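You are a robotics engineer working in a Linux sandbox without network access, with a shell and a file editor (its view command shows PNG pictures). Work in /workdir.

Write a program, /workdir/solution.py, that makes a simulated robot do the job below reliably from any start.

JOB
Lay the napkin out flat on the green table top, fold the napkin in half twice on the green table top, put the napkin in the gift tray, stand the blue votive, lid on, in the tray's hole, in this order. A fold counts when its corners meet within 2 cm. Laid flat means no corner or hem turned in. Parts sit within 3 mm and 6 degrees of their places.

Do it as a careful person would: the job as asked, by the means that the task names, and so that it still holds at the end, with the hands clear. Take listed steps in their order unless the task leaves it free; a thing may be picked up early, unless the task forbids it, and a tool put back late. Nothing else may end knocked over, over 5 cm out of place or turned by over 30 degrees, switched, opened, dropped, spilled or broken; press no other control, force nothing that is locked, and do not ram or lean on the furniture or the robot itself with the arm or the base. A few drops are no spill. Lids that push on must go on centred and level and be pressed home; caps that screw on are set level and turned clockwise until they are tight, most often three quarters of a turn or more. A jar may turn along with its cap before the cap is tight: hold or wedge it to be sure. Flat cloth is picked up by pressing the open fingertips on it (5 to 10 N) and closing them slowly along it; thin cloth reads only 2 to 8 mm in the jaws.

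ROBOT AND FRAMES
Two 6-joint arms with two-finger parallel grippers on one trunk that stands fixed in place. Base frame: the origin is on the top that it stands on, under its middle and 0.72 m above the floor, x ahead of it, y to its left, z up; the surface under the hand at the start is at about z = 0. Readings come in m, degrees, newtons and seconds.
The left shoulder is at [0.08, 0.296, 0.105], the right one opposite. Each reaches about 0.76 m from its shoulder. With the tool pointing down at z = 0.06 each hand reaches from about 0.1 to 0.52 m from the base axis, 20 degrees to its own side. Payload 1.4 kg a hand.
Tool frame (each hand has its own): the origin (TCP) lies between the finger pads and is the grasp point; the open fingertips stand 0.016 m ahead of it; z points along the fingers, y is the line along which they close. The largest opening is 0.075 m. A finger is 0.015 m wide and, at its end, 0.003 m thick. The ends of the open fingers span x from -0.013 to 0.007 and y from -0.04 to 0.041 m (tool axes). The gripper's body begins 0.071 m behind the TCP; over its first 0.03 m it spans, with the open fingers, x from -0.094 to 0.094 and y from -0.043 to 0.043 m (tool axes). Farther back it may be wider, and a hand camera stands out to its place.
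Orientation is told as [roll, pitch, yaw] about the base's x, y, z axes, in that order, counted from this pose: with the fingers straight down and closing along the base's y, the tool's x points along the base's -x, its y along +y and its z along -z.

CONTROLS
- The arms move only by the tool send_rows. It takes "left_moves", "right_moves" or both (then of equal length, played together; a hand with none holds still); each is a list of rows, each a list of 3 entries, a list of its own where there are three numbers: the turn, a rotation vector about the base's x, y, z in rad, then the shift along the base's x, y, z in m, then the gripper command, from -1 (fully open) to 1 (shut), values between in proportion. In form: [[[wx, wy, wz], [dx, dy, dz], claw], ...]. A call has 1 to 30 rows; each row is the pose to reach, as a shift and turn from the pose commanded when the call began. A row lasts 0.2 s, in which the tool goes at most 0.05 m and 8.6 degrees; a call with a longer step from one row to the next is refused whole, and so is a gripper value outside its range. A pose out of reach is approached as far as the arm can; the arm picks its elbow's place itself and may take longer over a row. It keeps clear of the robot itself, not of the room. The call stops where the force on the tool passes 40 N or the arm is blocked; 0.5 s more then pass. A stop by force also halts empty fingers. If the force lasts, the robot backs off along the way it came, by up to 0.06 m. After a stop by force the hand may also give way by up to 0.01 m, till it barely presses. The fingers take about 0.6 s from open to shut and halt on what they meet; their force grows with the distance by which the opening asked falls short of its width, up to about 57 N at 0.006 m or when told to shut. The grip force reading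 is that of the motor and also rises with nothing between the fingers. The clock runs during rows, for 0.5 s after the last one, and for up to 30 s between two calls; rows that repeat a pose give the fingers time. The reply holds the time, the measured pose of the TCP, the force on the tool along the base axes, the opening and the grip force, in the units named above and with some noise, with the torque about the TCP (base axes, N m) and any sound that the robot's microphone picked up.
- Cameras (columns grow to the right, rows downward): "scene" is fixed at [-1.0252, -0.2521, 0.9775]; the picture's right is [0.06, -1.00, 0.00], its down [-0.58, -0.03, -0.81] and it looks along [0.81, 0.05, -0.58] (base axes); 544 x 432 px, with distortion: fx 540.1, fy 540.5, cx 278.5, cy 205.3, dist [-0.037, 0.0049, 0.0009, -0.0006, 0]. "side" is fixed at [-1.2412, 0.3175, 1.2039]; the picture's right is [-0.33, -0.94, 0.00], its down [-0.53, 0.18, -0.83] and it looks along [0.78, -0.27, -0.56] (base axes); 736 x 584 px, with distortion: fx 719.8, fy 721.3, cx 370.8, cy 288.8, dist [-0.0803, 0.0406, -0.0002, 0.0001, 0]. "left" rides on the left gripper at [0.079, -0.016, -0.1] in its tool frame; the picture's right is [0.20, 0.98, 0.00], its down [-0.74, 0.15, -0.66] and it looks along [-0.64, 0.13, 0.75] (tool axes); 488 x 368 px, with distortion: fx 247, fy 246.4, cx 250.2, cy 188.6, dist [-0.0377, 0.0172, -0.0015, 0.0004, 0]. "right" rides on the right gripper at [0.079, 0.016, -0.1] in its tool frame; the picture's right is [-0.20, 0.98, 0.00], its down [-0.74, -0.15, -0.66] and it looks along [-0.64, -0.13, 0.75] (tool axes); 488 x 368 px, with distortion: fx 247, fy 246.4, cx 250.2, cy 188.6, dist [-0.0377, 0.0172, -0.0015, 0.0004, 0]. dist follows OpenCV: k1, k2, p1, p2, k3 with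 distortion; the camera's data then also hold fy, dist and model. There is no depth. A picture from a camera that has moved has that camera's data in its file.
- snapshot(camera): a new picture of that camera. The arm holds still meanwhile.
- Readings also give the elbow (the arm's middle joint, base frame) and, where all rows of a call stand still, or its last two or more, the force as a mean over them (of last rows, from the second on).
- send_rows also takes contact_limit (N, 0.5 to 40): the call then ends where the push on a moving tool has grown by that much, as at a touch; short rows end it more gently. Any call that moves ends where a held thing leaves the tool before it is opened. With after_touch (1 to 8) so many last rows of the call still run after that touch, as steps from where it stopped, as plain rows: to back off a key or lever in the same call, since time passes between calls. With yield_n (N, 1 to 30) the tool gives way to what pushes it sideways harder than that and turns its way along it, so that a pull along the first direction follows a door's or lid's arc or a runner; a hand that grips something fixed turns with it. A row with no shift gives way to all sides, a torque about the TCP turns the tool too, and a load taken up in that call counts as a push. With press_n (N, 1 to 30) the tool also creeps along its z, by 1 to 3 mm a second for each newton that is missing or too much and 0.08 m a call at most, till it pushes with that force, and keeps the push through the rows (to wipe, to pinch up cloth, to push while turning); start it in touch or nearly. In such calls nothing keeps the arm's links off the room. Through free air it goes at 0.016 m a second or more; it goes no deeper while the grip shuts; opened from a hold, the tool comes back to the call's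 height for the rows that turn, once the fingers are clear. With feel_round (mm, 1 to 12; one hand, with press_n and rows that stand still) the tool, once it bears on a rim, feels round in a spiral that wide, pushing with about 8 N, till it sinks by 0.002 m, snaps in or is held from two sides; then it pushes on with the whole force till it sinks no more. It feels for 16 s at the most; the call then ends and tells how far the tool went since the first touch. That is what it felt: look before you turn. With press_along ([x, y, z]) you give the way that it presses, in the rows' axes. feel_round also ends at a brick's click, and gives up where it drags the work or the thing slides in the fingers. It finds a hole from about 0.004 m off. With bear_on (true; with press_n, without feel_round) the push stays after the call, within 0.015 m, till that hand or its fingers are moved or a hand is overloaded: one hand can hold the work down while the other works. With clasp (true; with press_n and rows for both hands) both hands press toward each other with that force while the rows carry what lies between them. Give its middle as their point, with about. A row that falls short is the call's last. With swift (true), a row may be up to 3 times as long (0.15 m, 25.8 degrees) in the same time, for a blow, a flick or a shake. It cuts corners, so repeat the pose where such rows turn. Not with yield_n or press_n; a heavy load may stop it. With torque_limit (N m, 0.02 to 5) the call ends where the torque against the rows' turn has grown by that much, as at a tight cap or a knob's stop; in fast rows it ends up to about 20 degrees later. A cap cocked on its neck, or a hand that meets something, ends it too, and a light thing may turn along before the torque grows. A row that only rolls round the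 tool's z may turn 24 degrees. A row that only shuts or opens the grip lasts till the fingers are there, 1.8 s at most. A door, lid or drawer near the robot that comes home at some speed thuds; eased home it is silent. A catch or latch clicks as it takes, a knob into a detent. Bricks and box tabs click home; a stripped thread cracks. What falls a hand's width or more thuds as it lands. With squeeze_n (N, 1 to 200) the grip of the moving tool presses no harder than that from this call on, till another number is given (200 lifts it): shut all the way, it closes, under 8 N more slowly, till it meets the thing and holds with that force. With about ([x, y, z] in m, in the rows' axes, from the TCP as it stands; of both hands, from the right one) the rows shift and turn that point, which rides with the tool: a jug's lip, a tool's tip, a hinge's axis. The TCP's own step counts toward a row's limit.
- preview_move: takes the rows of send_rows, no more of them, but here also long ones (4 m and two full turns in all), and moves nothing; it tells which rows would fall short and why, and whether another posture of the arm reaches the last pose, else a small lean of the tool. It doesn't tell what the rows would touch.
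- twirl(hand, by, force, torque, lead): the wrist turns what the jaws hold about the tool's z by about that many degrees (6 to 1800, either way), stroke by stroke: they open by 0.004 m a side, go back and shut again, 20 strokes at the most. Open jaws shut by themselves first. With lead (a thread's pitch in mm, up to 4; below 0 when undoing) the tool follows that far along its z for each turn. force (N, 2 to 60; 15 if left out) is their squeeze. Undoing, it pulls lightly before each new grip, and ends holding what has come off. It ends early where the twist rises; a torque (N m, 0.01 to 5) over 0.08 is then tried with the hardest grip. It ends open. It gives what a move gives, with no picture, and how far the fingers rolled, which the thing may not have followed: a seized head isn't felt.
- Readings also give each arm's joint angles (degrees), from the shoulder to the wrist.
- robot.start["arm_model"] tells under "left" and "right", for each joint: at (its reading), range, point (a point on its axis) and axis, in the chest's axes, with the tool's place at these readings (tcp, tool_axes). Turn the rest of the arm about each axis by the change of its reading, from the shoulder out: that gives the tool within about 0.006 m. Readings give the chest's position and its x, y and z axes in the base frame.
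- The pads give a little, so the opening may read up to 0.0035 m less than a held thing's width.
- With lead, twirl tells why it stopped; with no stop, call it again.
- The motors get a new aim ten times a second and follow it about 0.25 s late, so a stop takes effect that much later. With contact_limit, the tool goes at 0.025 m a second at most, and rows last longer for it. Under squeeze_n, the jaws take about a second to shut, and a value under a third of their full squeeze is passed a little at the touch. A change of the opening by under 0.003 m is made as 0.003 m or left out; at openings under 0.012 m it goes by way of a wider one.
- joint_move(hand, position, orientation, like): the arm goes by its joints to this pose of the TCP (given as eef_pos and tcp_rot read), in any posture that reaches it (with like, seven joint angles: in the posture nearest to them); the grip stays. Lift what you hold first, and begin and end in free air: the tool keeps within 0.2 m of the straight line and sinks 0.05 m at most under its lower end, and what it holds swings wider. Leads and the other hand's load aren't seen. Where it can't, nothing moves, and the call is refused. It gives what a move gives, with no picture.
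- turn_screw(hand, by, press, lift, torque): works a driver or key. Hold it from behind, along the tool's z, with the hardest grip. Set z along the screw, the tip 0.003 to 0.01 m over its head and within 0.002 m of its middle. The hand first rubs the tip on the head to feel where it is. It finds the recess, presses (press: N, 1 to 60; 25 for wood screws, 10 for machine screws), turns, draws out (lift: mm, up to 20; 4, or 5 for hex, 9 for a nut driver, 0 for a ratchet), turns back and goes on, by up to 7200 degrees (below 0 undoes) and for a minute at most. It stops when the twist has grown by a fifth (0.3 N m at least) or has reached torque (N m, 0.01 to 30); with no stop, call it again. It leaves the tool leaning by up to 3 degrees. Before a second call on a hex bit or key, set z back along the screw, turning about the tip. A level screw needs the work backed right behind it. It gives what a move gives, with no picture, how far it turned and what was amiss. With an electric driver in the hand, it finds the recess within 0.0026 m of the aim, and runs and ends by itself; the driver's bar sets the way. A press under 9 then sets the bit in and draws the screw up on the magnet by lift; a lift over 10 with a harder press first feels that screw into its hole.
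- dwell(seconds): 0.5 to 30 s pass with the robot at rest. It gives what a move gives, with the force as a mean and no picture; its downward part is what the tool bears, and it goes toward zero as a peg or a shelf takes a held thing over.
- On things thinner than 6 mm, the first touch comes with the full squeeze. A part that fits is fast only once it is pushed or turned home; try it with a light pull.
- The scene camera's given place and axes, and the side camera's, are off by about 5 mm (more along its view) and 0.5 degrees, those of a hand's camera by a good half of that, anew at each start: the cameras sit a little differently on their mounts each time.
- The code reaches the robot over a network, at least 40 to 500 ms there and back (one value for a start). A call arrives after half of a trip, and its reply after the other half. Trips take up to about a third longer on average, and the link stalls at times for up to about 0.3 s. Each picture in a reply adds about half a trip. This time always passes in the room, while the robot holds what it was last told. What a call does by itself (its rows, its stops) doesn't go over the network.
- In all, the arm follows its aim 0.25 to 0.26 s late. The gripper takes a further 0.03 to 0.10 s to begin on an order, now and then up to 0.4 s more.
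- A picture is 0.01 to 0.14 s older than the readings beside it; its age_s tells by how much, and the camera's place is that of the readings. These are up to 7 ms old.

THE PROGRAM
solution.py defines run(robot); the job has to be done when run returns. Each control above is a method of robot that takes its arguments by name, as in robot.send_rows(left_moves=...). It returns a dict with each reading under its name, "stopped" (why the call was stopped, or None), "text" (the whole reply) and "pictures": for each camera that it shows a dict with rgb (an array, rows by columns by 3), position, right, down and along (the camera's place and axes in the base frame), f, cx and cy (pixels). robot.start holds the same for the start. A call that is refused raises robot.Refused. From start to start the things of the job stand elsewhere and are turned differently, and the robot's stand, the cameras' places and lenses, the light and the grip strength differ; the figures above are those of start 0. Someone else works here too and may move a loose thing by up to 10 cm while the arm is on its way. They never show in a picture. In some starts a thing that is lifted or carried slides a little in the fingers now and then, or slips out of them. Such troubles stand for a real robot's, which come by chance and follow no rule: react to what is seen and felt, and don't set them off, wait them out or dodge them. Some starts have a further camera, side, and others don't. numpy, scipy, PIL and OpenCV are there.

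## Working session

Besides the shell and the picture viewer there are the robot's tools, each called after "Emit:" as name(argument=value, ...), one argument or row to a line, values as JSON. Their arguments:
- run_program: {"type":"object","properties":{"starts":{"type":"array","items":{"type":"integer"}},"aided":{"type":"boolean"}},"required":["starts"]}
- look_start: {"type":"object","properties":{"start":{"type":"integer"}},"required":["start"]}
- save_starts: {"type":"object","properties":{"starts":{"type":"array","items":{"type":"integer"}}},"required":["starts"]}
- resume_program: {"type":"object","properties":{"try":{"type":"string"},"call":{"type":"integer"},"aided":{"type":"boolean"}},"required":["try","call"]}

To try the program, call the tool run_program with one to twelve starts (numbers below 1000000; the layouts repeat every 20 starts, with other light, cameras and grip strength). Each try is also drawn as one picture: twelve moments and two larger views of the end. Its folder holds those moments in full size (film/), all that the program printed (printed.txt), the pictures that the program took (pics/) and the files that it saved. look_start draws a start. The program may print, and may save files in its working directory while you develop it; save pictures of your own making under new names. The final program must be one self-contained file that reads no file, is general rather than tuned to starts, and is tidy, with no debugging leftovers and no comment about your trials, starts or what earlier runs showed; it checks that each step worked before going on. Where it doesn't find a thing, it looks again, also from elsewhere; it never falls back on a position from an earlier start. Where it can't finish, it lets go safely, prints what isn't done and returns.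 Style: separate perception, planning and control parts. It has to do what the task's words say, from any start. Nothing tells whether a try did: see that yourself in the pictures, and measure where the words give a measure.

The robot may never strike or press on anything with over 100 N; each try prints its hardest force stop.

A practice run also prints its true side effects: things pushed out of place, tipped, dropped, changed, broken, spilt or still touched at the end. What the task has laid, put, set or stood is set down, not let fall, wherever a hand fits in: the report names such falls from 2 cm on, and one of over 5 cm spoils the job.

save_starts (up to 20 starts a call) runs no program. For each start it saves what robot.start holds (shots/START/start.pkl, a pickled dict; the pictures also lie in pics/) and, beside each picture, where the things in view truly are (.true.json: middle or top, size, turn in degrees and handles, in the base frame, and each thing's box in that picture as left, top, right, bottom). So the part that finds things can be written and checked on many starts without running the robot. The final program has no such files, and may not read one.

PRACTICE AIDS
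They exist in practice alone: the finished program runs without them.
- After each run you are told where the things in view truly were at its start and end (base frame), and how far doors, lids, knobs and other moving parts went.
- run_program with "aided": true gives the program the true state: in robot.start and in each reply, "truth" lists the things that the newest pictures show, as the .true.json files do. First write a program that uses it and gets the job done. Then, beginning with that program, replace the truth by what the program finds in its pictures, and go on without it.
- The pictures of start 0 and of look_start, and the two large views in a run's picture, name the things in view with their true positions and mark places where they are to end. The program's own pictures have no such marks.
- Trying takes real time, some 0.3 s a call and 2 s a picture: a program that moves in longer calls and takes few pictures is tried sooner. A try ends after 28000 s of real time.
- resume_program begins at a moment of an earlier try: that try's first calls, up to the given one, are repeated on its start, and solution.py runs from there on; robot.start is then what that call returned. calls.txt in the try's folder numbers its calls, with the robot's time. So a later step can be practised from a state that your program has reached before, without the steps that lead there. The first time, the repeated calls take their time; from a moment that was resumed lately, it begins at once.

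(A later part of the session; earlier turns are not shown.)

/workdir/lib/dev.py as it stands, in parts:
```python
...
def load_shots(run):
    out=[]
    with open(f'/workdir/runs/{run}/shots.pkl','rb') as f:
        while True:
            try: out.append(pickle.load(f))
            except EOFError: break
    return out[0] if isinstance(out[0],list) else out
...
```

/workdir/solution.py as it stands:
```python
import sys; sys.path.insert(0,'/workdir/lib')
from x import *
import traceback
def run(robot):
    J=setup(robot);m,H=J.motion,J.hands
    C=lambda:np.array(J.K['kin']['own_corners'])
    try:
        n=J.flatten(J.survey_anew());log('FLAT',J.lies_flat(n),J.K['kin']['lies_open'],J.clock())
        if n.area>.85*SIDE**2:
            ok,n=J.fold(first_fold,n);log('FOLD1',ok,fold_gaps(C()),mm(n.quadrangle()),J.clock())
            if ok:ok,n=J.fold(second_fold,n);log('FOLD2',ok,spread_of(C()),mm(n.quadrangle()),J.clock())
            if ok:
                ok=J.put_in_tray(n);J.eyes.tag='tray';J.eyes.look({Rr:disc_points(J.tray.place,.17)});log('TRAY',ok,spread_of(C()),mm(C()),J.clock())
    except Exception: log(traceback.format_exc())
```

View /workdir/view/b.png

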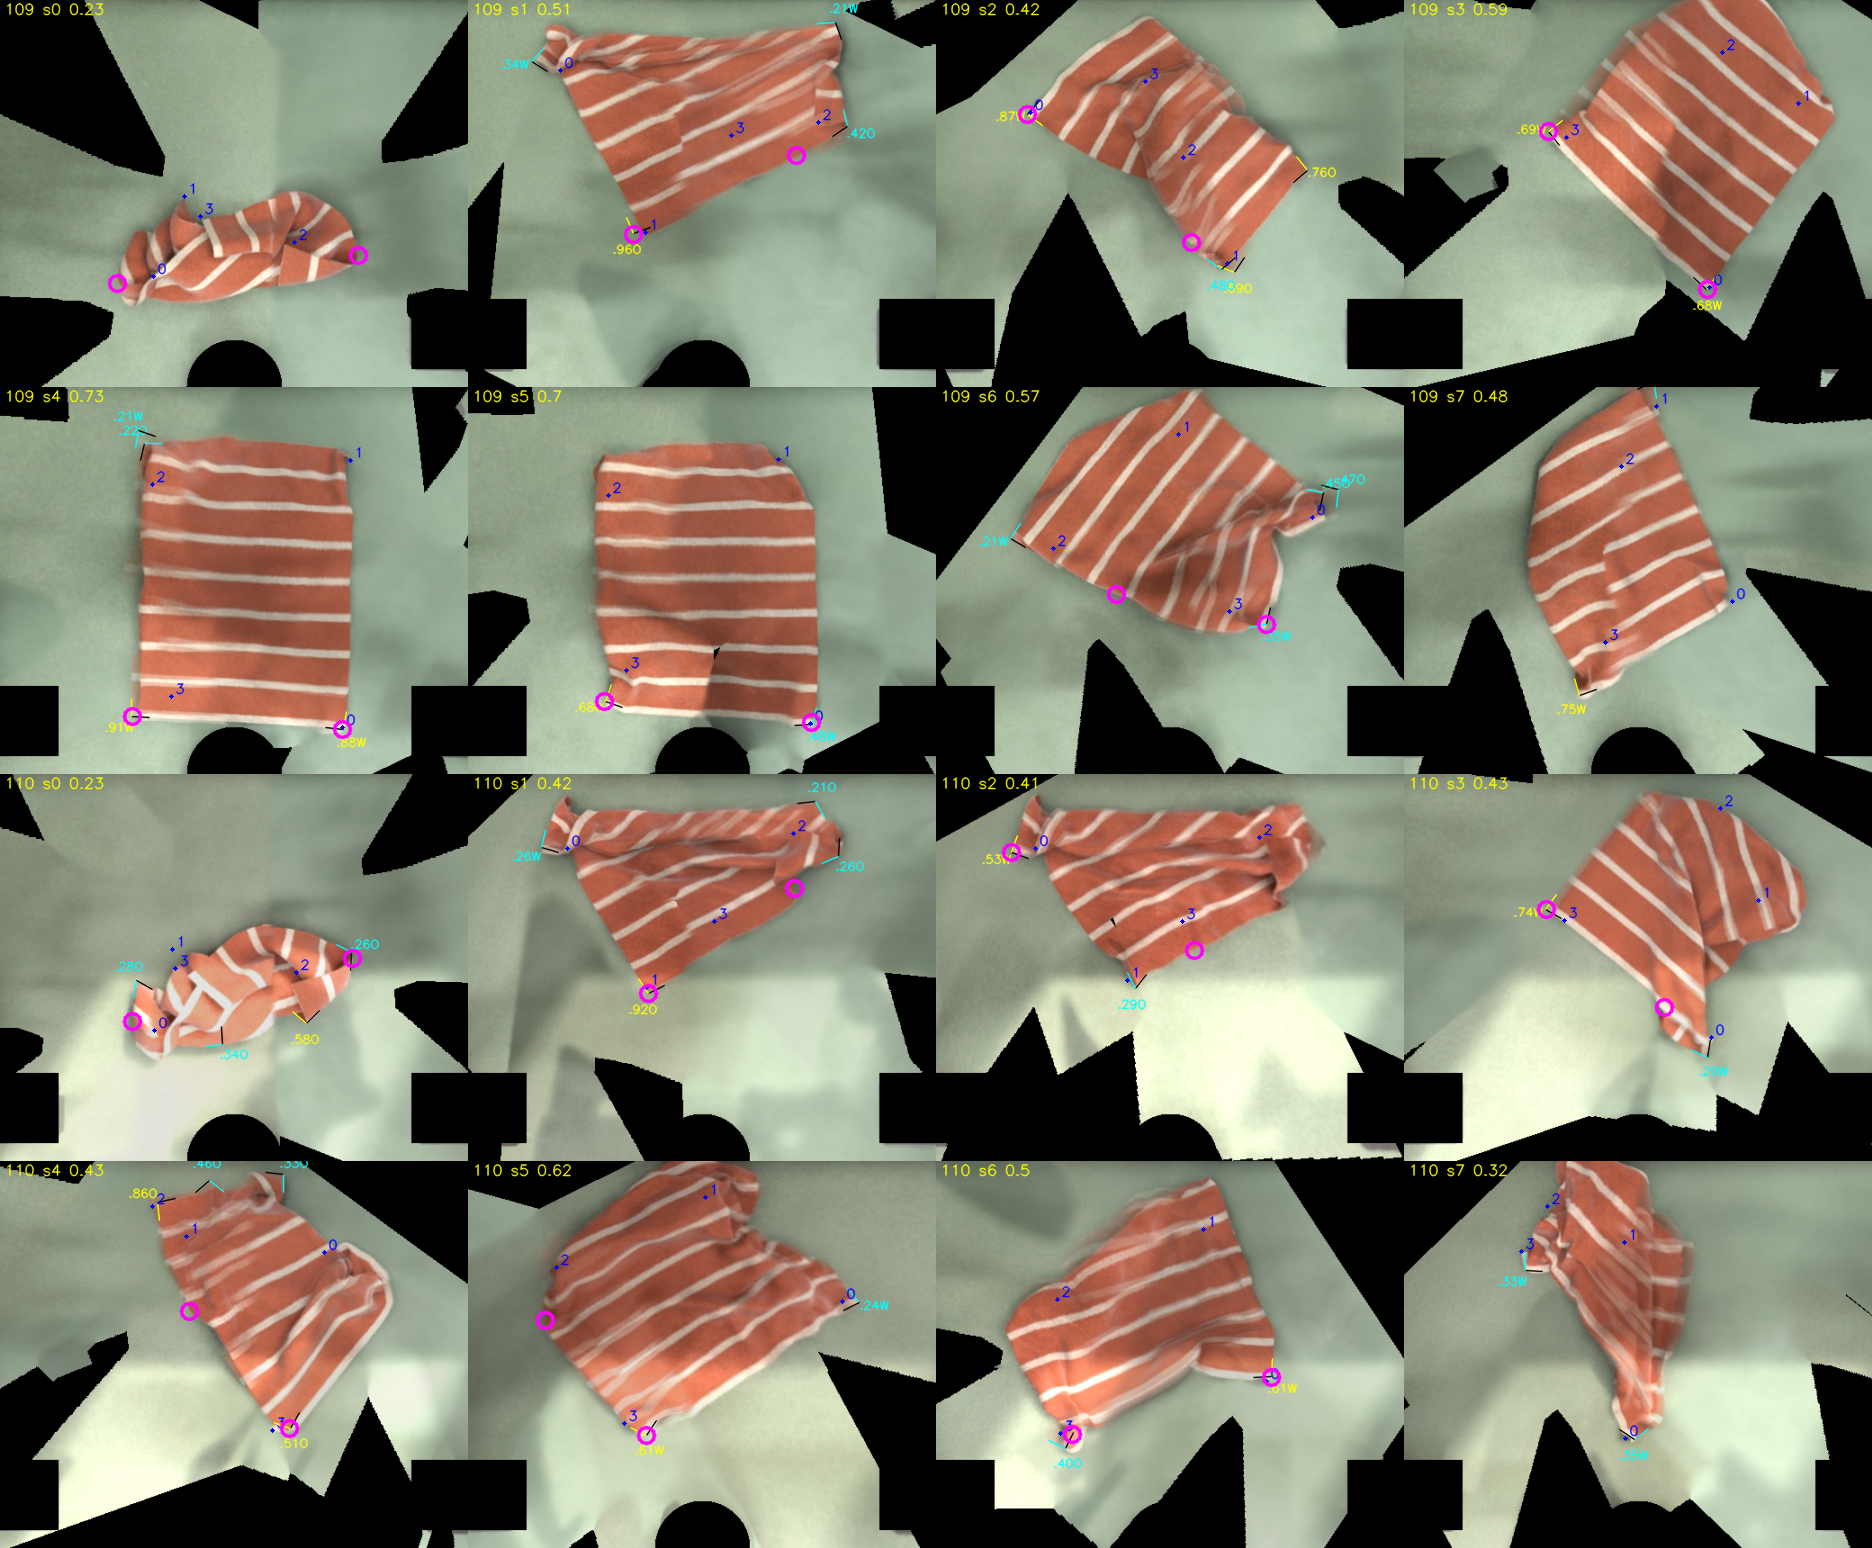

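View /workdir/view/c.png

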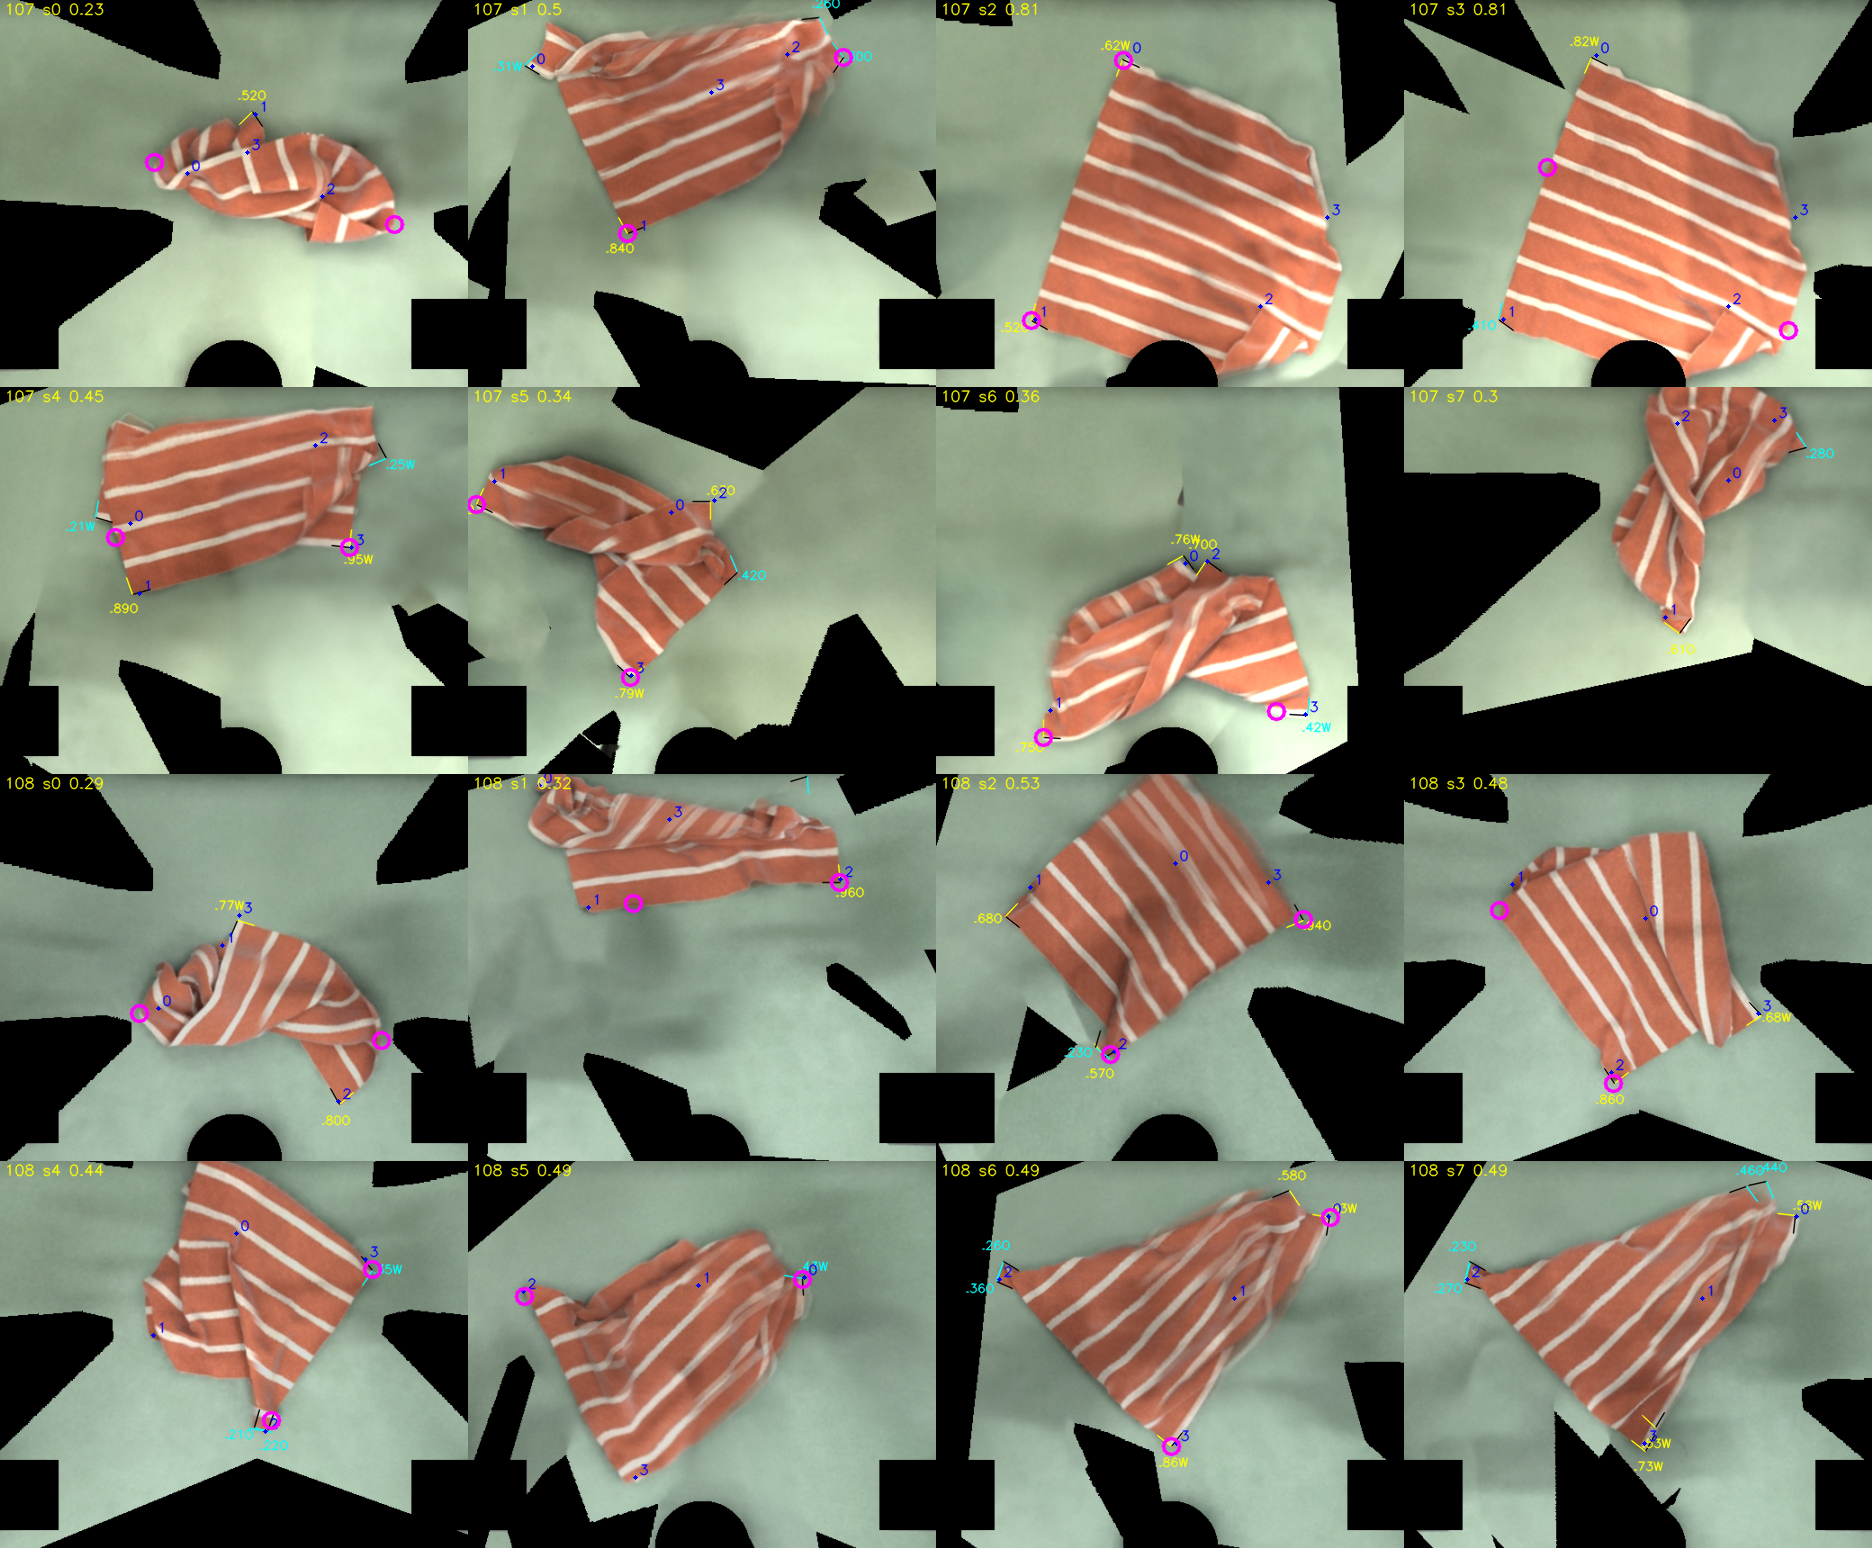

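View /workdir/view/a.png

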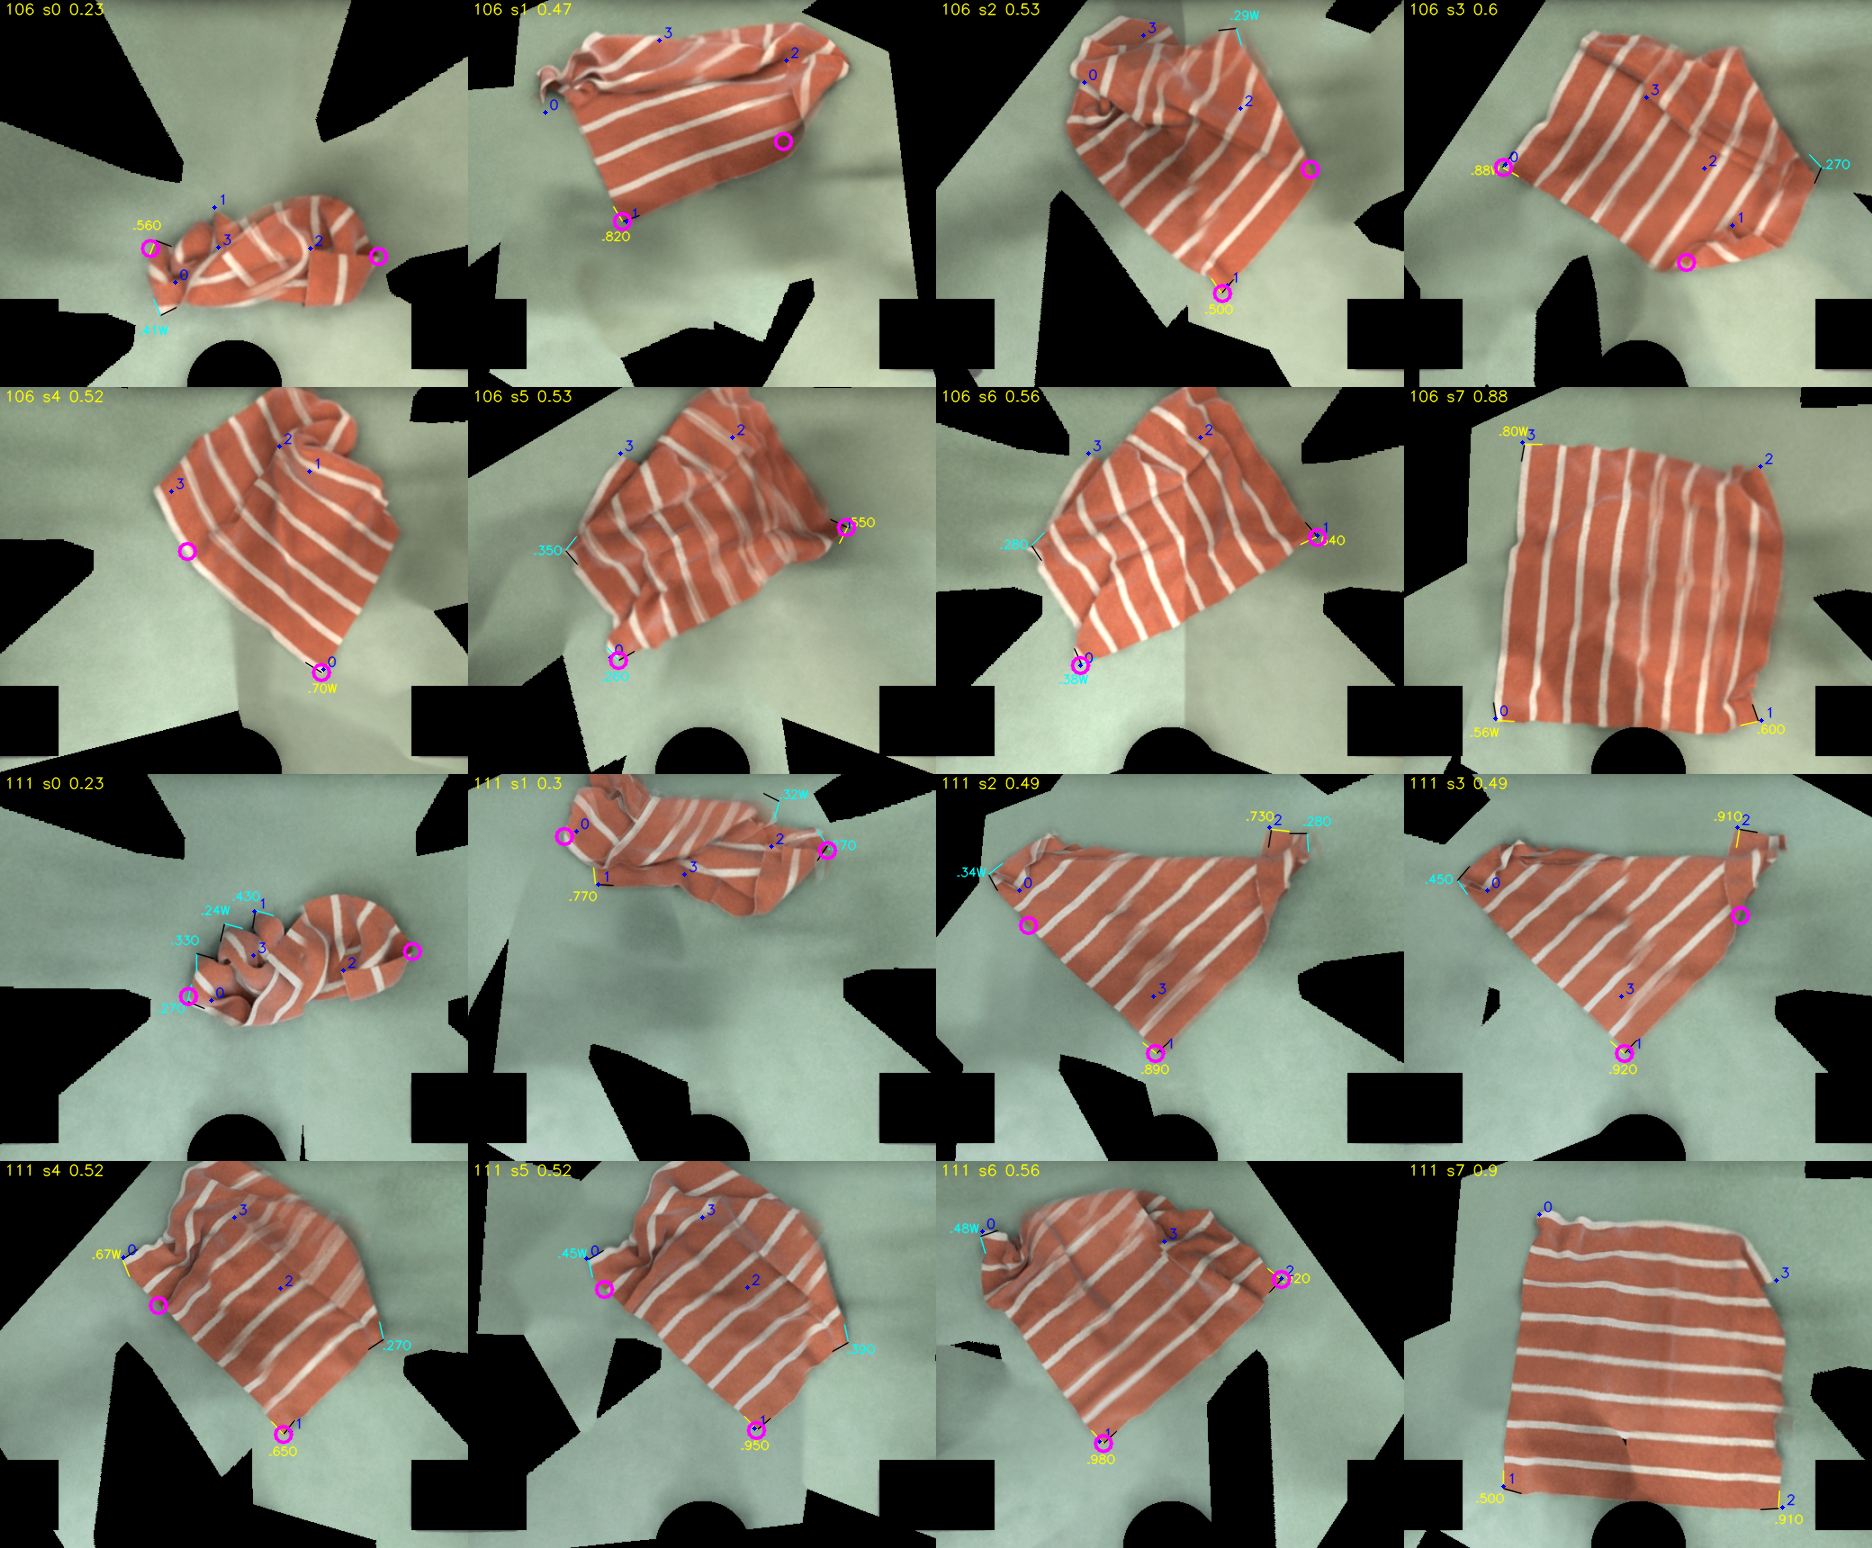

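```bash
cd /workdir; ls runs | grep -E "^01[34]"; ls runs/013_start4; grep -v "^    true" runs/013_start4/log.txt | cut -c1-200 | head -40; python - <<'EOF'
import sys;sys.path.insert(0,'lib')
from dev import *
S=load_shots('013_start4');print([(s['tag'],s['cam']) for s in S])
EOF
sed -n 1,200p runs/013_start4/solution.py | head -120
```

```text
013_start0
013_start1
013_start2
013_start3
013_start4
013_start5
014_start4
calib.pkl
calls.txt
film
film.png
log.txt
pics
printed.txt
shots.pkl
solution.py
SURVEY s0 15.0 views 2 area 0.26 fill 0.71 [0.129 0.25 ] 0.22 0.48O0:None 0.41O0:None 0.37O0:1
SPREAD promise 0.27 width 0.187-0.300 edge 0.06 cost 0.70
   close right [ 5.4 -5.4] 0.88
   touch {'right': 6.7}
  pinch right 25.6 [ 0.078 -0.126] lean 8 rel 53 tip [ 0.115 -0.109  0.007] 0.0022 OK
   close left [16.2 -4.5] 0.07
   touch {'left': 8.1}
  pinch left 36.4 [0.054 0.059] lean 16 rel -77 tip [0.111 0.048 0.007] 0.0048 OK
   stretch False [ 0.01   0.207 -0.006] [1.0, -1.5, 2.2] [-0.1, 2.4, -0.3]
   touch {'left': 5.0, 'right': 8.6}
 spread done True 56.2
SURVEY s1 66.9 views 2 area 0.44 fill 0.65 [0.232 0.259] 0.37 0.64O1:1 0.44O0:0 0.24O1:2
SPREAD promise 0.66 width 0.300-0.300 edge 0.06 cost 0.57
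   close left [0.5 5.7] 0.79
   touch {'left': 5.3}
  pinch left 78.0 [0.098 0.147] lean -0 rel -24 tip [0.077 0.116 0.005] 0.0082 OK
   close right [2.9 4.4] 0.3
   ! send_rows 83.5  ["right hand out of reach, approached as far as the arm can: row 4 (row 4: the arm would meet the robot's body; short by 0.01 m and 0.0 degrees)"]
   touch {'right': 8.1}
  pinch right 88.3 [ 0.055 -0.12 ] lean 8 rel -74 tip [ 0.09  -0.145  0.006] 0.0018 OK
   touch {'left': 6.6, 'right': 7.9}
 spread done True 105.8
SURVEY s2 122.0 views 3 area 0.47 fill 0.54 [0.234 0.33 ] 0.41 0.60O1:1 0.52O1:None 0.32O1:None 0.26W0:0
SPREAD promise 0.78 width 0.300-0.300 edge 0.06 cost 1.52
   close right [3.  1.3] 0.45
   touch {'right': 10.9}
  pinch right 133.2 [0.064 0.146] lean -31 rel 42 tip [0.108 0.155 0.009] 0.0018 OK
   close left [-0.5  2.9] 0.75
   touch {'left': 3.0}
  pinch left 146.4 [0.315 0.03 ] lean -8 rel -54 tip [0.277 0.045 0.002] 0.0016 OK
   touch {'left': 4.3, 'right': 8.8}
 spread done True 164.6
SURVEY s3 180.7 views 4 area 1.03 fill 0.93 [0.315 0.314] 0.9 0.99O1:1 0.91W1:3 0.33O0:None 0.02W1:0
SPREAD promise 1.02 width 0.300-0.300 edge 0.06 cost 1.84
   close right [ 4.5 -1.1] 0.97
   touch {'right': 8.6}
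  pinch right 192.3 [0.056 0.152] lean -0 rel -14 tip [0.085 0.114 0.008] 0.0018 OK
   close left [ 4.4 -6.5] 0.52
   touch {'left': 5.8}
  pinch left 203.3 [0.354 0.154] lean -38 rel -9 tip [0.336 0.107 0.004] 0.0016 OK
[('start', 'scene'), ('start', 'left'), ('start', 'right'), ('s0', 'left'), ('s0', 'right'), ('close', 'right'), ('close', 'left'), ('s1', 'left'), ('s1', 'left'), ('close', 'left'), ('close', 'right'), ('s2', 'right'), ('s2', 'right'), ('s2', 'right'), ('close', 'right'), ('close', 'left'), ('s3', 'right'), ('s3', 'right'), ('s3', 'right'), ('s3', 'right'), ('close', 'right'), ('close', 'left'), ('s4', 'right'), ('s4', 'right')]
import sys; sys.path.insert(0,'/workdir/lib')
from exp import *
def run(robot):
    J=setup(robot);M=J.flatten();log('FLAT',J.lies_flat(M))
```

```bash
cd /workdir; cat src/b_kin.py src/c_motion.py
```

```text
class Chain:
    """Kinematics of one arm, and the balls that stand for its links. Joint angles may be stacks."""

    # centre (tool frame) and radius: fingers, their rails, the gripper's body and the camera
    HAND_BALLS = np.array([
        [0.002, 0.024, -0.022, 0.022], [0.002, -0.024, -0.022, 0.022],
        [-0.020, 0.050, -0.055, 0.025], [-0.020, -0.050, -0.055, 0.025],
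        [-0.075, 0.045, -0.068, 0.020], [-0.075, -0.045, -0.068, 0.020],
        [-0.044, 0.000, -0.095, 0.048], [0.083, 0.0, -0.106, 0.028], [0.035, 0.0, -0.112, 0.018]])

    def __init__(self, model, chest):
        self.rest = np.radians(np.array(model["at"])[JOINTS])
        limits = np.radians(np.array(model["range"])[JOINTS])
        self.low, self.high = limits[:, 0], limits[:, 1]
        self.points = np.array(model["point"])[JOINTS] + chest
        axes = np.array(model["axis"])[JOINTS]
        self.axes = axes / np.linalg.norm(axes, axis=1, keepdims=True)
        self.skew = np.array([np.cross(np.eye(3), a) for a in self.axes])
        self.skew2 = self.skew @ self.skew
        self.tcp = np.array(model["tcp"]) + chest
        u, _, vt = np.linalg.svd(np.array(model["tool_axes"]).T)
        self.tool = u @ vt
        self.foot = self.points[0][:2]
        self.sense = np.sign(self.axes[0, 2])        # the two arms count their turns in opposite ways
        shoulder, elbow, wrist, motor, roll = self.points[1:]
        outward = unit(self.axes[4] * (self.axes[4] @ (motor - roll)))
        balls = [(shoulder + (elbow - shoulder) * s, 0.04, 1) for s in (0.2, 0.45, 0.7)]
        balls += [(elbow, 0.055, 1)] + [(elbow + (wrist - elbow) * s, 0.045, 2) for s in (0.35, 0.7)]
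        balls += [(wrist, 0.042, 2), (motor + 0.02 * outward, 0.046, 3), (roll, 0.04, 4)]
        balls += [(self.tcp + self.tool @ b[:3], b[3], 5) for b in self.HAND_BALLS]
        self.ball_centre, self.ball_radius, self.ball_link = (np.array(column) for column in zip(*balls))
        self.ball_finger = np.isin(np.arange(len(balls)), len(balls) - len(self.HAND_BALLS) + np.arange(2))

    def frames(self, q):
        """The turn and shift of each link from where it is at the model's readings."""
        change = (q - self.rest)[..., None, None]
        spins = np.eye(3) + np.sin(change) * self.skew + (1 - np.cos(change)) * self.skew2
        slides = self.points[:, :, None] - spins @ self.points[:, :, None]
        turns, shifts = spins.copy(), slides.copy()
        for i in range(1, 6):
            shifts[..., i, :, :] = shifts[..., i - 1, :, :] + turns[..., i - 1, :, :] @ slides[..., i, :, :]
            turns[..., i, :, :] = turns[..., i - 1, :, :] @ spins[..., i, :, :]
        return turns, shifts[..., 0]

    def pose(self, q):
        turns, shifts = self.frames(q)
        return turns[..., 5, :, :] @ self.tcp + shifts[..., 5, :], turns[..., 5, :, :] @ self.tool

    def state(self, q, base=0.0):
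        """TCP, tool axes, a point and the direction of each joint's axis, and the balls' centres."""
        turns, shifts = self.frames(q)
        shifts = shifts + base
        points = (turns @ self.points[:, :, None])[..., 0] + shifts
        axes = (turns @ self.axes[:, :, None])[..., 0]
        balls = (turns[..., self.ball_link, :, :] @ self.ball_centre[:, :, None])[..., 0] + shifts[..., self.ball_link, :]
        hand = turns[..., 5, :, :]
        return hand @ self.tcp + shifts[..., 5, :], hand @ self.tool, points, axes, balls


class Room:
    """What the links must keep off: the table, the wall with its sill, the mast and the arms' feet."""

    SILL_DEPTH, WALL_GAP = 0.058, 0.012
    MAST_FOOT_RADIUS = 0.05

    def __init__(self, table_back, feet):
        self.table_back = table_back
        posts = [([0.0, 0.0, 0.03], [-0.17, 0.0, 0.56], 0.03), (np.zeros(3), UP * 0.008, self.MAST_FOOT_RADIUS)]
        posts += [(at_height(f, 0.0), at_height(f, 0.11), 0.06) for f in feet]
        self.roots, self.tops, self.radii = (np.array(column, float) for column in zip(*posts))
        self.margins = np.r_[0.003, 0.008, [0.022] * len(posts)]

    def gaps(self, centres):
        """Room left between each centre and each obstacle, and the direction that leads away from it."""
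        span, offset = self.tops - self.roots, centres[..., None, :] - self.roots
        offset = offset - span * np.clip(np.sum(offset * span, -1) / np.sum(span * span, -1), 0, 1)[..., None]
        length = np.linalg.norm(offset, axis=-1)
        rise = np.clip((centres[..., 2] - 0.075) / 0.07, 0, 1)        # under the sill there is room up to the wall
        depth = self.WALL_GAP + (self.SILL_DEPTH - self.WALL_GAP) * rise * rise * (3 - 2 * rise)
        slope = (self.SILL_DEPTH - self.WALL_GAP) * 6 * rise * (1 - rise) / 0.07
        planes = np.stack([centres[..., 2], self.table_back - depth - centres[..., 0]], -1)
        normals = np.stack([np.broadcast_to(UP, centres.shape), [-1.0, 0.0, 0.0] - slope[..., None] * UP], -2)
        return (np.concatenate([planes, length - self.radii], -1) - self.margins,
                np.concatenate([normals, offset / length[..., None]], -2))


class Arm:
    """One arm in true joint angles: the motors' readings plus the calibrated offsets."""

    LIMIT_MARGIN = np.radians(2.0)
    OWN_MARGIN, NEIGHBOUR_MARGIN = 0.022, 0.008

    def __init__(self, model, chest):
        self.chain = Chain(model, chest)
        self.offset, self.base = np.zeros(6), np.zeros(3)
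        self.room = None

    def limits(self):
        """The joints' ranges, less the postures that are stretched out or folded back."""
        low = np.maximum(self.chain.low + self.LIMIT_MARGIN, np.radians([-180, -42, 32, -180, 15, -180]))
        high = np.minimum(self.chain.high - self.LIMIT_MARGIN, np.radians([180, 180, 165, 180, 165, 180]))
        return low + self.offset, high + self.offset

    def read_pose(self, q):
        return self.chain.pose(q - self.offset)

    def tip(self, q):
        position, axes = self.chain.pose(q)
        return position + self.base + axes @ TIP, axes

    def balls(self, q):
        return self.chain.state(q, self.base)[4]

    def facing(self, xy):
        """The yaw at which the hand faces away from its own foot."""
        return bearing(np.asarray(xy[:2]) - self.chain.foot)

    def easy_axes(self, point, yaw):
        """Tool axes at that yaw, leant away from the foot as far as the wrist needs at that place."""
        outward, outreach = heading(self.facing(point)), np.linalg.norm(point[:2] - self.chain.foot)
        lean = outward * np.clip(2.6 * (point[2] - 0.14) + 2.4 * max(outreach - 0.36, 0.0), 0.0, 1.3)
        lean[0] = max(lean[0], min(5.0 * (point[0] - self.room.table_back + 0.21), 1.0))
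        return tool_axes(yaw, lean)

    def guess(self, point):
        return np.r_[self.chain.sense * self.facing(point), np.radians([15.0, 95.0, 70.0, 90.0, 0.0])]

    def _gaps(self, balls, neighbour):
        """For the balls from the forearm on: room left to each obstacle, and the way out."""
        chain = self.chain
        moving, upper = chain.ball_link >= 2, chain.ball_link == 1
        centres, radii = balls[..., moving, :], chain.ball_radius[moving, None]
        gaps, away = self.room.gaps(centres)
        gaps[..., chain.ball_finger[moving], 0] = 1.0        # the fingers may touch the table
        own_reach = np.where(chain.ball_link[moving, None] == 5, chain.ball_radius[upper] + self.OWN_MARGIN, -1.0)
        obstacles = [(balls[..., None, upper, :], own_reach)]
        if neighbour is not None:
            obstacles.append((neighbour[..., None, :, :], chain.ball_radius + self.NEIGHBOUR_MARGIN))
        for others, reach in obstacles:
            apart = centres[..., None, :] - others
            length = np.linalg.norm(apart, axis=-1)
            gaps = np.concatenate([gaps, length - reach], -1)
            away = np.concatenate([away, apart / length[..., None]], -2)
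        return gaps - radii, away

    def clearance(self, q, neighbour):
        """The least room that each posture leaves; `neighbour` holds the other arm's balls."""
        _, _, points, _, balls = self.chain.state(q, self.base)
        facing = self.chain.sense * q[..., 0]
        outreach = (points[..., 5, :2] - self.chain.foot) * np.stack([np.cos(facing), np.sin(facing)], -1)
        return np.minimum(self._gaps(balls, neighbour)[0].min((-1, -2)), outreach.sum(-1) - 0.06)

    def room_beside(self, q, neighbour):
        """The room between this arm's links and the other arm's balls."""
        apart = np.linalg.norm(self.balls(q)[..., None, :] - neighbour[..., None, :, :], axis=-1)
        return (apart - self.chain.ball_radius[:, None] - self.chain.ball_radius).min((-1, -2))

    def reach(self, point, axes):
        """Joint angles for a stack of tool axes with the fingertips at `point` (one, or a stack), and which of them do it."""
        low, high = self.limits()
        q = np.tile(self.guess(np.reshape(point, (-1, 3)).mean(0)), (len(axes), 1))
        q[:, 5] = wrap(q[0, 0] - self.chain.sense * np.arctan2(-axes[:, 0, 1], axes[:, 1, 1]))
        for _ in range(14):
            q = np.clip(q, low, high)
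            position, tool, points, spins, _ = self.chain.state(q, self.base)
            tip = position + tool @ TIP
            error = np.c_[point - tip, 0.2 * turn_vector(axes @ np.swapaxes(tool, 1, 2))]
            slopes = np.concatenate([np.cross(spins, tip[:, None] - points), 0.2 * spins], -1)
            step = np.linalg.solve(slopes @ np.swapaxes(slopes, 1, 2) + 1e-5 * np.eye(6), slopes @ error[..., None])[..., 0]
            q = q + step * np.minimum(1.0, 0.5 / (np.abs(step).max(1, keepdims=True) + 1e-12))
        return np.clip(q, low, high), np.linalg.norm(error, axis=1) < 0.001

    def follow(self, point, wanted, q, neighbour, stiff=1.0):
        """Joint angles near q that put the fingertips at `point`, with the tool as near to `wanted` as
        limits and obstacles allow. Returns them with the miss in metres."""
        chain, (low, high) = self.chain, self.limits()
        moving, weight = np.nonzero(chain.ball_link >= 2)[0], 0.006 * stiff

        def linearise(q):
            position, axes, points, spins, balls = chain.state(q, self.base)
            tip = position + axes @ TIP
            gaps, away = self._gaps(balls, neighbour)
            near = np.nonzero(gaps < 0.03)
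            ball = moving[near[0]]
            pushes = np.sum(np.cross(spins, balls[ball, None] - points) * away[near][:, None], -1)
            pushes *= np.arange(6) <= chain.ball_link[ball, None]
            error = np.r_[point - tip, weight * turn_vector(wanted @ axes.T)]
            slopes = np.vstack([np.cross(spins, tip - points).T, weight * spins.T])
            gaps = np.r_[0.5 * gaps[near], 3 * (q - low), 3 * (high - q)]
            pushes = np.vstack([0.5 * pushes, 3 * np.eye(6), -3 * np.eye(6)])
            return error @ error + np.sum(np.minimum(gaps, 0) ** 2), error, slopes, gaps, pushes

        damping, state = 2e-6, linearise(q)
        for _ in range(40):
            cost, error, slopes, gaps, pushes = state
            active = gaps < 0
            for _ in range(6):
                J = np.vstack([slopes, pushes[active]])
                step = np.linalg.solve(J.T @ J + damping * np.eye(6), J.T @ np.r_[error, -gaps[active]])
                before, active = active, gaps + pushes @ step < 0
                if np.array_equal(before, active):
                    break
            size = np.abs(step).max()
            step *= min(1.0, 0.15 / (size + 1e-12))
            trial = linearise(q + step)
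            if trial[0] < cost:
                q, state, damping = q + step, trial, max(damping / 3, 2e-6)
            else:
                damping *= 8
            if size < 5e-4:
                break
        return q, float(np.linalg.norm(state[1][:3]) - 2 * min(state[3].min(), 0.0))

    def route(self, start, goal, neighbour, floor, berth):
        """Postures through which straight moves of the joints lead to `goal`, clear of everything, with the
        fingers above `floor` and the other arm `berth` away; None if none are found."""
        def room(q):
            tip, axes = self.tip(q)
            return np.stack([self.clearance(q, None), self.room_beside(q, neighbour) - berth,
                             tip[..., 2] - 0.04 * np.abs(axes[..., 2, 1]) - floor], -1)

        def clear(a, b, samples):
            share = np.linspace(0, 1, samples + 2)[1:-1, None, None]
            allowed = np.minimum(room(a), 0) * (1 - share) + np.minimum(room(b), 0) * share - 0.003
            return np.all(room(a + (b - a) * share) > allowed, axis=(0, 2))

        def length(a, b):
            return np.linalg.norm((b - a) * [1.3, 1.0, 1.0, 0.8, 0.8, 0.6], axis=-1)

        if clear(start[None], goal[None], 30)[0]:
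            return [goal]
        random = np.random.default_rng(0)
        for spread in (0.25, 0.45, 0.8):
            vias = start + (goal - start) * random.uniform(0, 1, (400, 1)) + random.normal(0, spread, (400, 6))
            vias = np.clip(vias, *self.limits())
            vias = vias[room(vias).min(1) > 0.005]
            vias = vias[np.argsort(length(start, vias) + length(vias, goal))][:150]
            if not len(vias):
                continue
            first, last = vias[clear(start[None], vias, 12)], vias[clear(vias, goal[None], 12)]
            pairs = sorted(((a, b) for a in first[:15] for b in last[:15]),
                           key=lambda p: length(start, p[0]) + length(*p) + length(p[1], goal))
            for a, b in pairs[:60]:
                if clear(np.array([start, a, b]), np.array([a, b, goal]), 30).all():
                    return [a, b, goal]
        return None
class Move:
    """A goal for one hand: fingertip place, tool axes and opening; what is left out stays."""

    def __init__(self, point=None, axes=None, opening=None):
        self.point = None if point is None else np.asarray(point, float)
        self.axes, self.opening = axes, opening


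class Motion:
    """Turns goals into rows, sends them and keeps track of what is commanded."""

    ROW_SHIFT, ROW_TURN, CALL_ROWS = 0.046, np.radians(8.2), 30

    def __init__(self, robot, model):
        self.robot = robot
        self.reply = robot.start
        chest = np.array(robot.start["chest position"])
        self.arms = {h: Arm(model[h], chest) for h in HANDS}
        self.commanded = {h: self.read_joints(h) for h in HANDS}
        self.opening = {h: FULL_OPENING for h in HANDS}

    def reading(self, hand, name):
        return np.array(self.reply[f"{hand}_{name}"], float)

    def read_joints(self, hand):
        """The joint readings, refined by the TCP's reading, which has the finer steps."""
        chain = self.arms[hand].chain
        q = np.radians(self.reading(hand, "joint angles")[JOINTS])
        position, _, points, spins, _ = chain.state(q)
        J = np.cross(spins, position - points).T
        return q + J.T @ np.linalg.solve(J @ J.T + 0.005 * np.eye(3), self.reading(hand, "eef_pos") - position)

    def joints(self, hand):
        return self.read_joints(hand) + self.arms[hand].offset

    def aimed_joints(self, hand):
        return self.commanded[hand] + self.arms[hand].offset

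    def tip(self, hand):
        return self.arms[hand].tip(self.joints(hand))

    def aim(self, hand):
        return self.arms[hand].tip(self.aimed_joints(hand))

    def balls(self, hand):
        return self.arms[hand].balls(self.aimed_joints(hand))

    def plan(self, goals, speed=0.18, least_rows=1, start=None):
        """Rows (true joint angles, opening) for each hand along straight legs through its goals,
        and the worst miss on the way."""
        goals = {h: g if isinstance(g, list) else [g] for h, g in goals.items()}
        latest = {h: self.aimed_joints(h) for h in HANDS} | (start or {})
        paths = {h: [(latest[h], self.opening[h])] for h in goals}
        wanted = {h: self.arms[h].tip(latest[h]) for h in goals}
        worst = 0.0
        for leg in range(max(len(g) for g in goals.values())):
            legs, count = {}, least_rows
            for hand, moves in goals.items():
                move = moves[leg] if leg < len(moves) else Move()
                point, axes = wanted[hand]
                end = (point if move.point is None else move.point, axes if move.axes is None else move.axes)
                axes_at, angle = self._swing(self.arms[hand], point, axes, *end)
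                opening = paths[hand][-1][1]
                legs[hand] = (point, end[0], axes_at, opening, opening if move.opening is None else move.opening)
                count = max(count, np.linalg.norm(end[0] - point) / (0.2 * speed), 1.05 * angle / self.ROW_TURN)
                wanted[hand] = end
            count = int(np.ceil(count - 1e-6))
            for share in np.arange(1, count + 1) / count:
                row = {}
                for hand, (a, b, axes_at, open_a, open_b) in legs.items():
                    neighbour = self.arms[OTHER[hand]].balls(latest[OTHER[hand]])
                    latest[hand], miss = self.arms[hand].follow(a + (b - a) * share, axes_at(share), latest[hand], neighbour)
                    row[hand] = (latest[hand], open_a + (open_b - open_a) * share)
                    worst = max(worst, miss)
                self._append(paths, row)
        return {h: p[1:] for h, p in paths.items()}, worst

    @staticmethod
    def _swing(arm, start, start_axes, end, end_axes):
        """The tool's axes along a leg, turning the way that the wrist's roll allows, and the angle."""
        def split(point, axes):
            tilt = unit(np.cross(-UP, axes[:, 2])) * np.arccos(np.clip(-axes[2, 2], -1, 1))
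            facing = arm.facing(point)
            return tilt, facing + wrap(yaw_of(axes) - facing)
        (tilt_a, yaw_a), (tilt_b, yaw_b) = split(start, start_axes), split(end, end_axes)

        def axes_at(share):
            return turn(tilt_a + (tilt_b - tilt_a) * share) @ tool_axes(yaw_a + (yaw_b - yaw_a) * share)
        return axes_at, float(np.hypot(np.linalg.norm(tilt_b - tilt_a), yaw_b - yaw_a))

    def _append(self, paths, row):
        """Adds a row, in as many parts as the limits on one step ask for."""
        for parts in range(1, 200):
            shares = np.linspace(0, 1, parts + 1)
            steps = {h: np.array([paths[h][-1][0] + (q - paths[h][-1][0]) * s for s in shares]) for h, (q, _) in row.items()}
            poses = [self.arms[h].read_pose(steps[h]) for h in row]
            if all(np.linalg.norm(np.diff(p, axis=0), axis=1).max() <= self.ROW_SHIFT
                   and np.linalg.norm(turn_vector(r[1:] @ np.swapaxes(r[:-1], 1, 2)), axis=1).max() <= self.ROW_TURN
                   for p, r in poses):
                break
        for hand, (_, opening) in row.items():
            before = paths[hand][-1][1]
            paths[hand] += list(zip(steps[hand][1:], before + (opening - before) * shares[1:]))

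    def play(self, paths, rest=0, **options):
        """Sends the rows; returns why they were stopped, or None."""
        paths = {h: p + [p[-1]] * rest for h, p in paths.items()}
        for first in range(0, len(next(iter(paths.values()))), self.CALL_ROWS):
            rows, part = {}, {h: p[first:first + self.CALL_ROWS] for h, p in paths.items()}
            for hand, path in part.items():
                arm = self.arms[hand]
                p0, r0 = arm.chain.pose(self.commanded[hand])
                poses = [(*arm.read_pose(q), opening) for q, opening in path]
                rows[f"{hand}_moves"] = [[turn_vector(r @ r0.T).tolist(), (p - p0).tolist(), claw_for(opening)]
                                         for p, r, opening in poses]
            self.reply = self.robot.send_rows(**rows, **options)
            stopped = self.reply["stopped"]
            for hand, path in part.items():
                self.commanded[hand] = path[-1][0] - self.arms[hand].offset
                self.opening[hand] = path[-1][1]
                if "press_n" not in options and not stopped and self._astray(hand):
                    stopped = "fell short"
            if stopped or "press_n" in options:
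                self.commanded.update({h: self.read_joints(h) for h in part})
            if stopped:
                return stopped
        return None

    def _astray(self, hand):
        (point, axes), (aim, aim_axes) = self.tip(hand), self.aim(hand)
        return np.linalg.norm(point - aim) > 0.018 or np.linalg.norm(turn_vector(axes @ aim_axes.T)) > 0.1

    def go(self, goals, speed=0.18, least_rows=1, **options):
        """Moves the fingertips along straight legs."""
        paths, miss = self.plan(goals, speed, least_rows)
        return "out of reach" if miss > 0.015 else self.play(paths, **options)

    def travel(self, postures, opening=None, floor=0.085):
        """Moves hands through free air to postures, by a new way if they are held up. Returns why they did not get there."""
        for berths in ((0.035, 0.012), (0.05, 0.035, 0.012)):
            stopped = self._travel(postures, opening, floor, berths)
            if stopped != "fell short":
                break
        return stopped

    def _travel(self, postures, opening, floor, berths):
        """The hands rise first if they are low, and move at the same time where that is safe."""
        low = {h: Move(at_height(self.aim(h)[0], floor + 0.01)) for h in postures if self.aim(h)[0][2] < floor}
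        rises = self.plan(low, speed=0.22)[0] if low else {}
        latest = {h: rises[h][-1][0] if h in rises else self.aimed_joints(h) for h in HANDS}
        for berth, order in itertools.product(berths, itertools.permutations(postures)):
            paths = self._in_turn(order, dict(latest), postures, opening, floor, berth)
            if paths:
                break
        else:
            return "no way"
        if len(paths) == 2:
            (first, lead), (second, follow) = paths.items()
            for delay in range(0, len(lead) + 2, 2):
                paths = self._padded({first: lead, second: follow[:1] * delay + follow})
                q, others = (np.array([row[0] for row in paths[h]]) for h in (first, second))
                room = self.arms[first].room_beside(q, self.arms[second].balls(others))
                if room.min() > min(room[0], room[-1], berth) - 0.003:
                    break
        count = len(next(iter(rises.values()), []))
        return self.play({h: rises.get(h, path[:1] * count) + path[1:] for h, path in paths.items()}, rest=1)

    def _in_turn(self, order, latest, postures, opening, floor, berth):
        """The rows by which the hands reach their postures one after the other; None if there is no way."""
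        paths = {h: [(latest[h], self.opening[h])] for h in order}
        for hand in order:
            neighbour = self.arms[OTHER[hand]].balls(latest[OTHER[hand]])
            route = self.arms[hand].route(latest[hand], postures[hand], neighbour, floor, berth)
            if route is None:
                return None
            for via in route:
                self._append(paths, {hand: (via, self.opening[hand] if opening is None else opening)})
            latest[hand] = postures[hand]
        return paths

    @staticmethod
    def _padded(paths):
        count = max(len(path) for path in paths.values())
        return {h: path + path[-1:] * (count - len(path)) for h, path in paths.items()}
```

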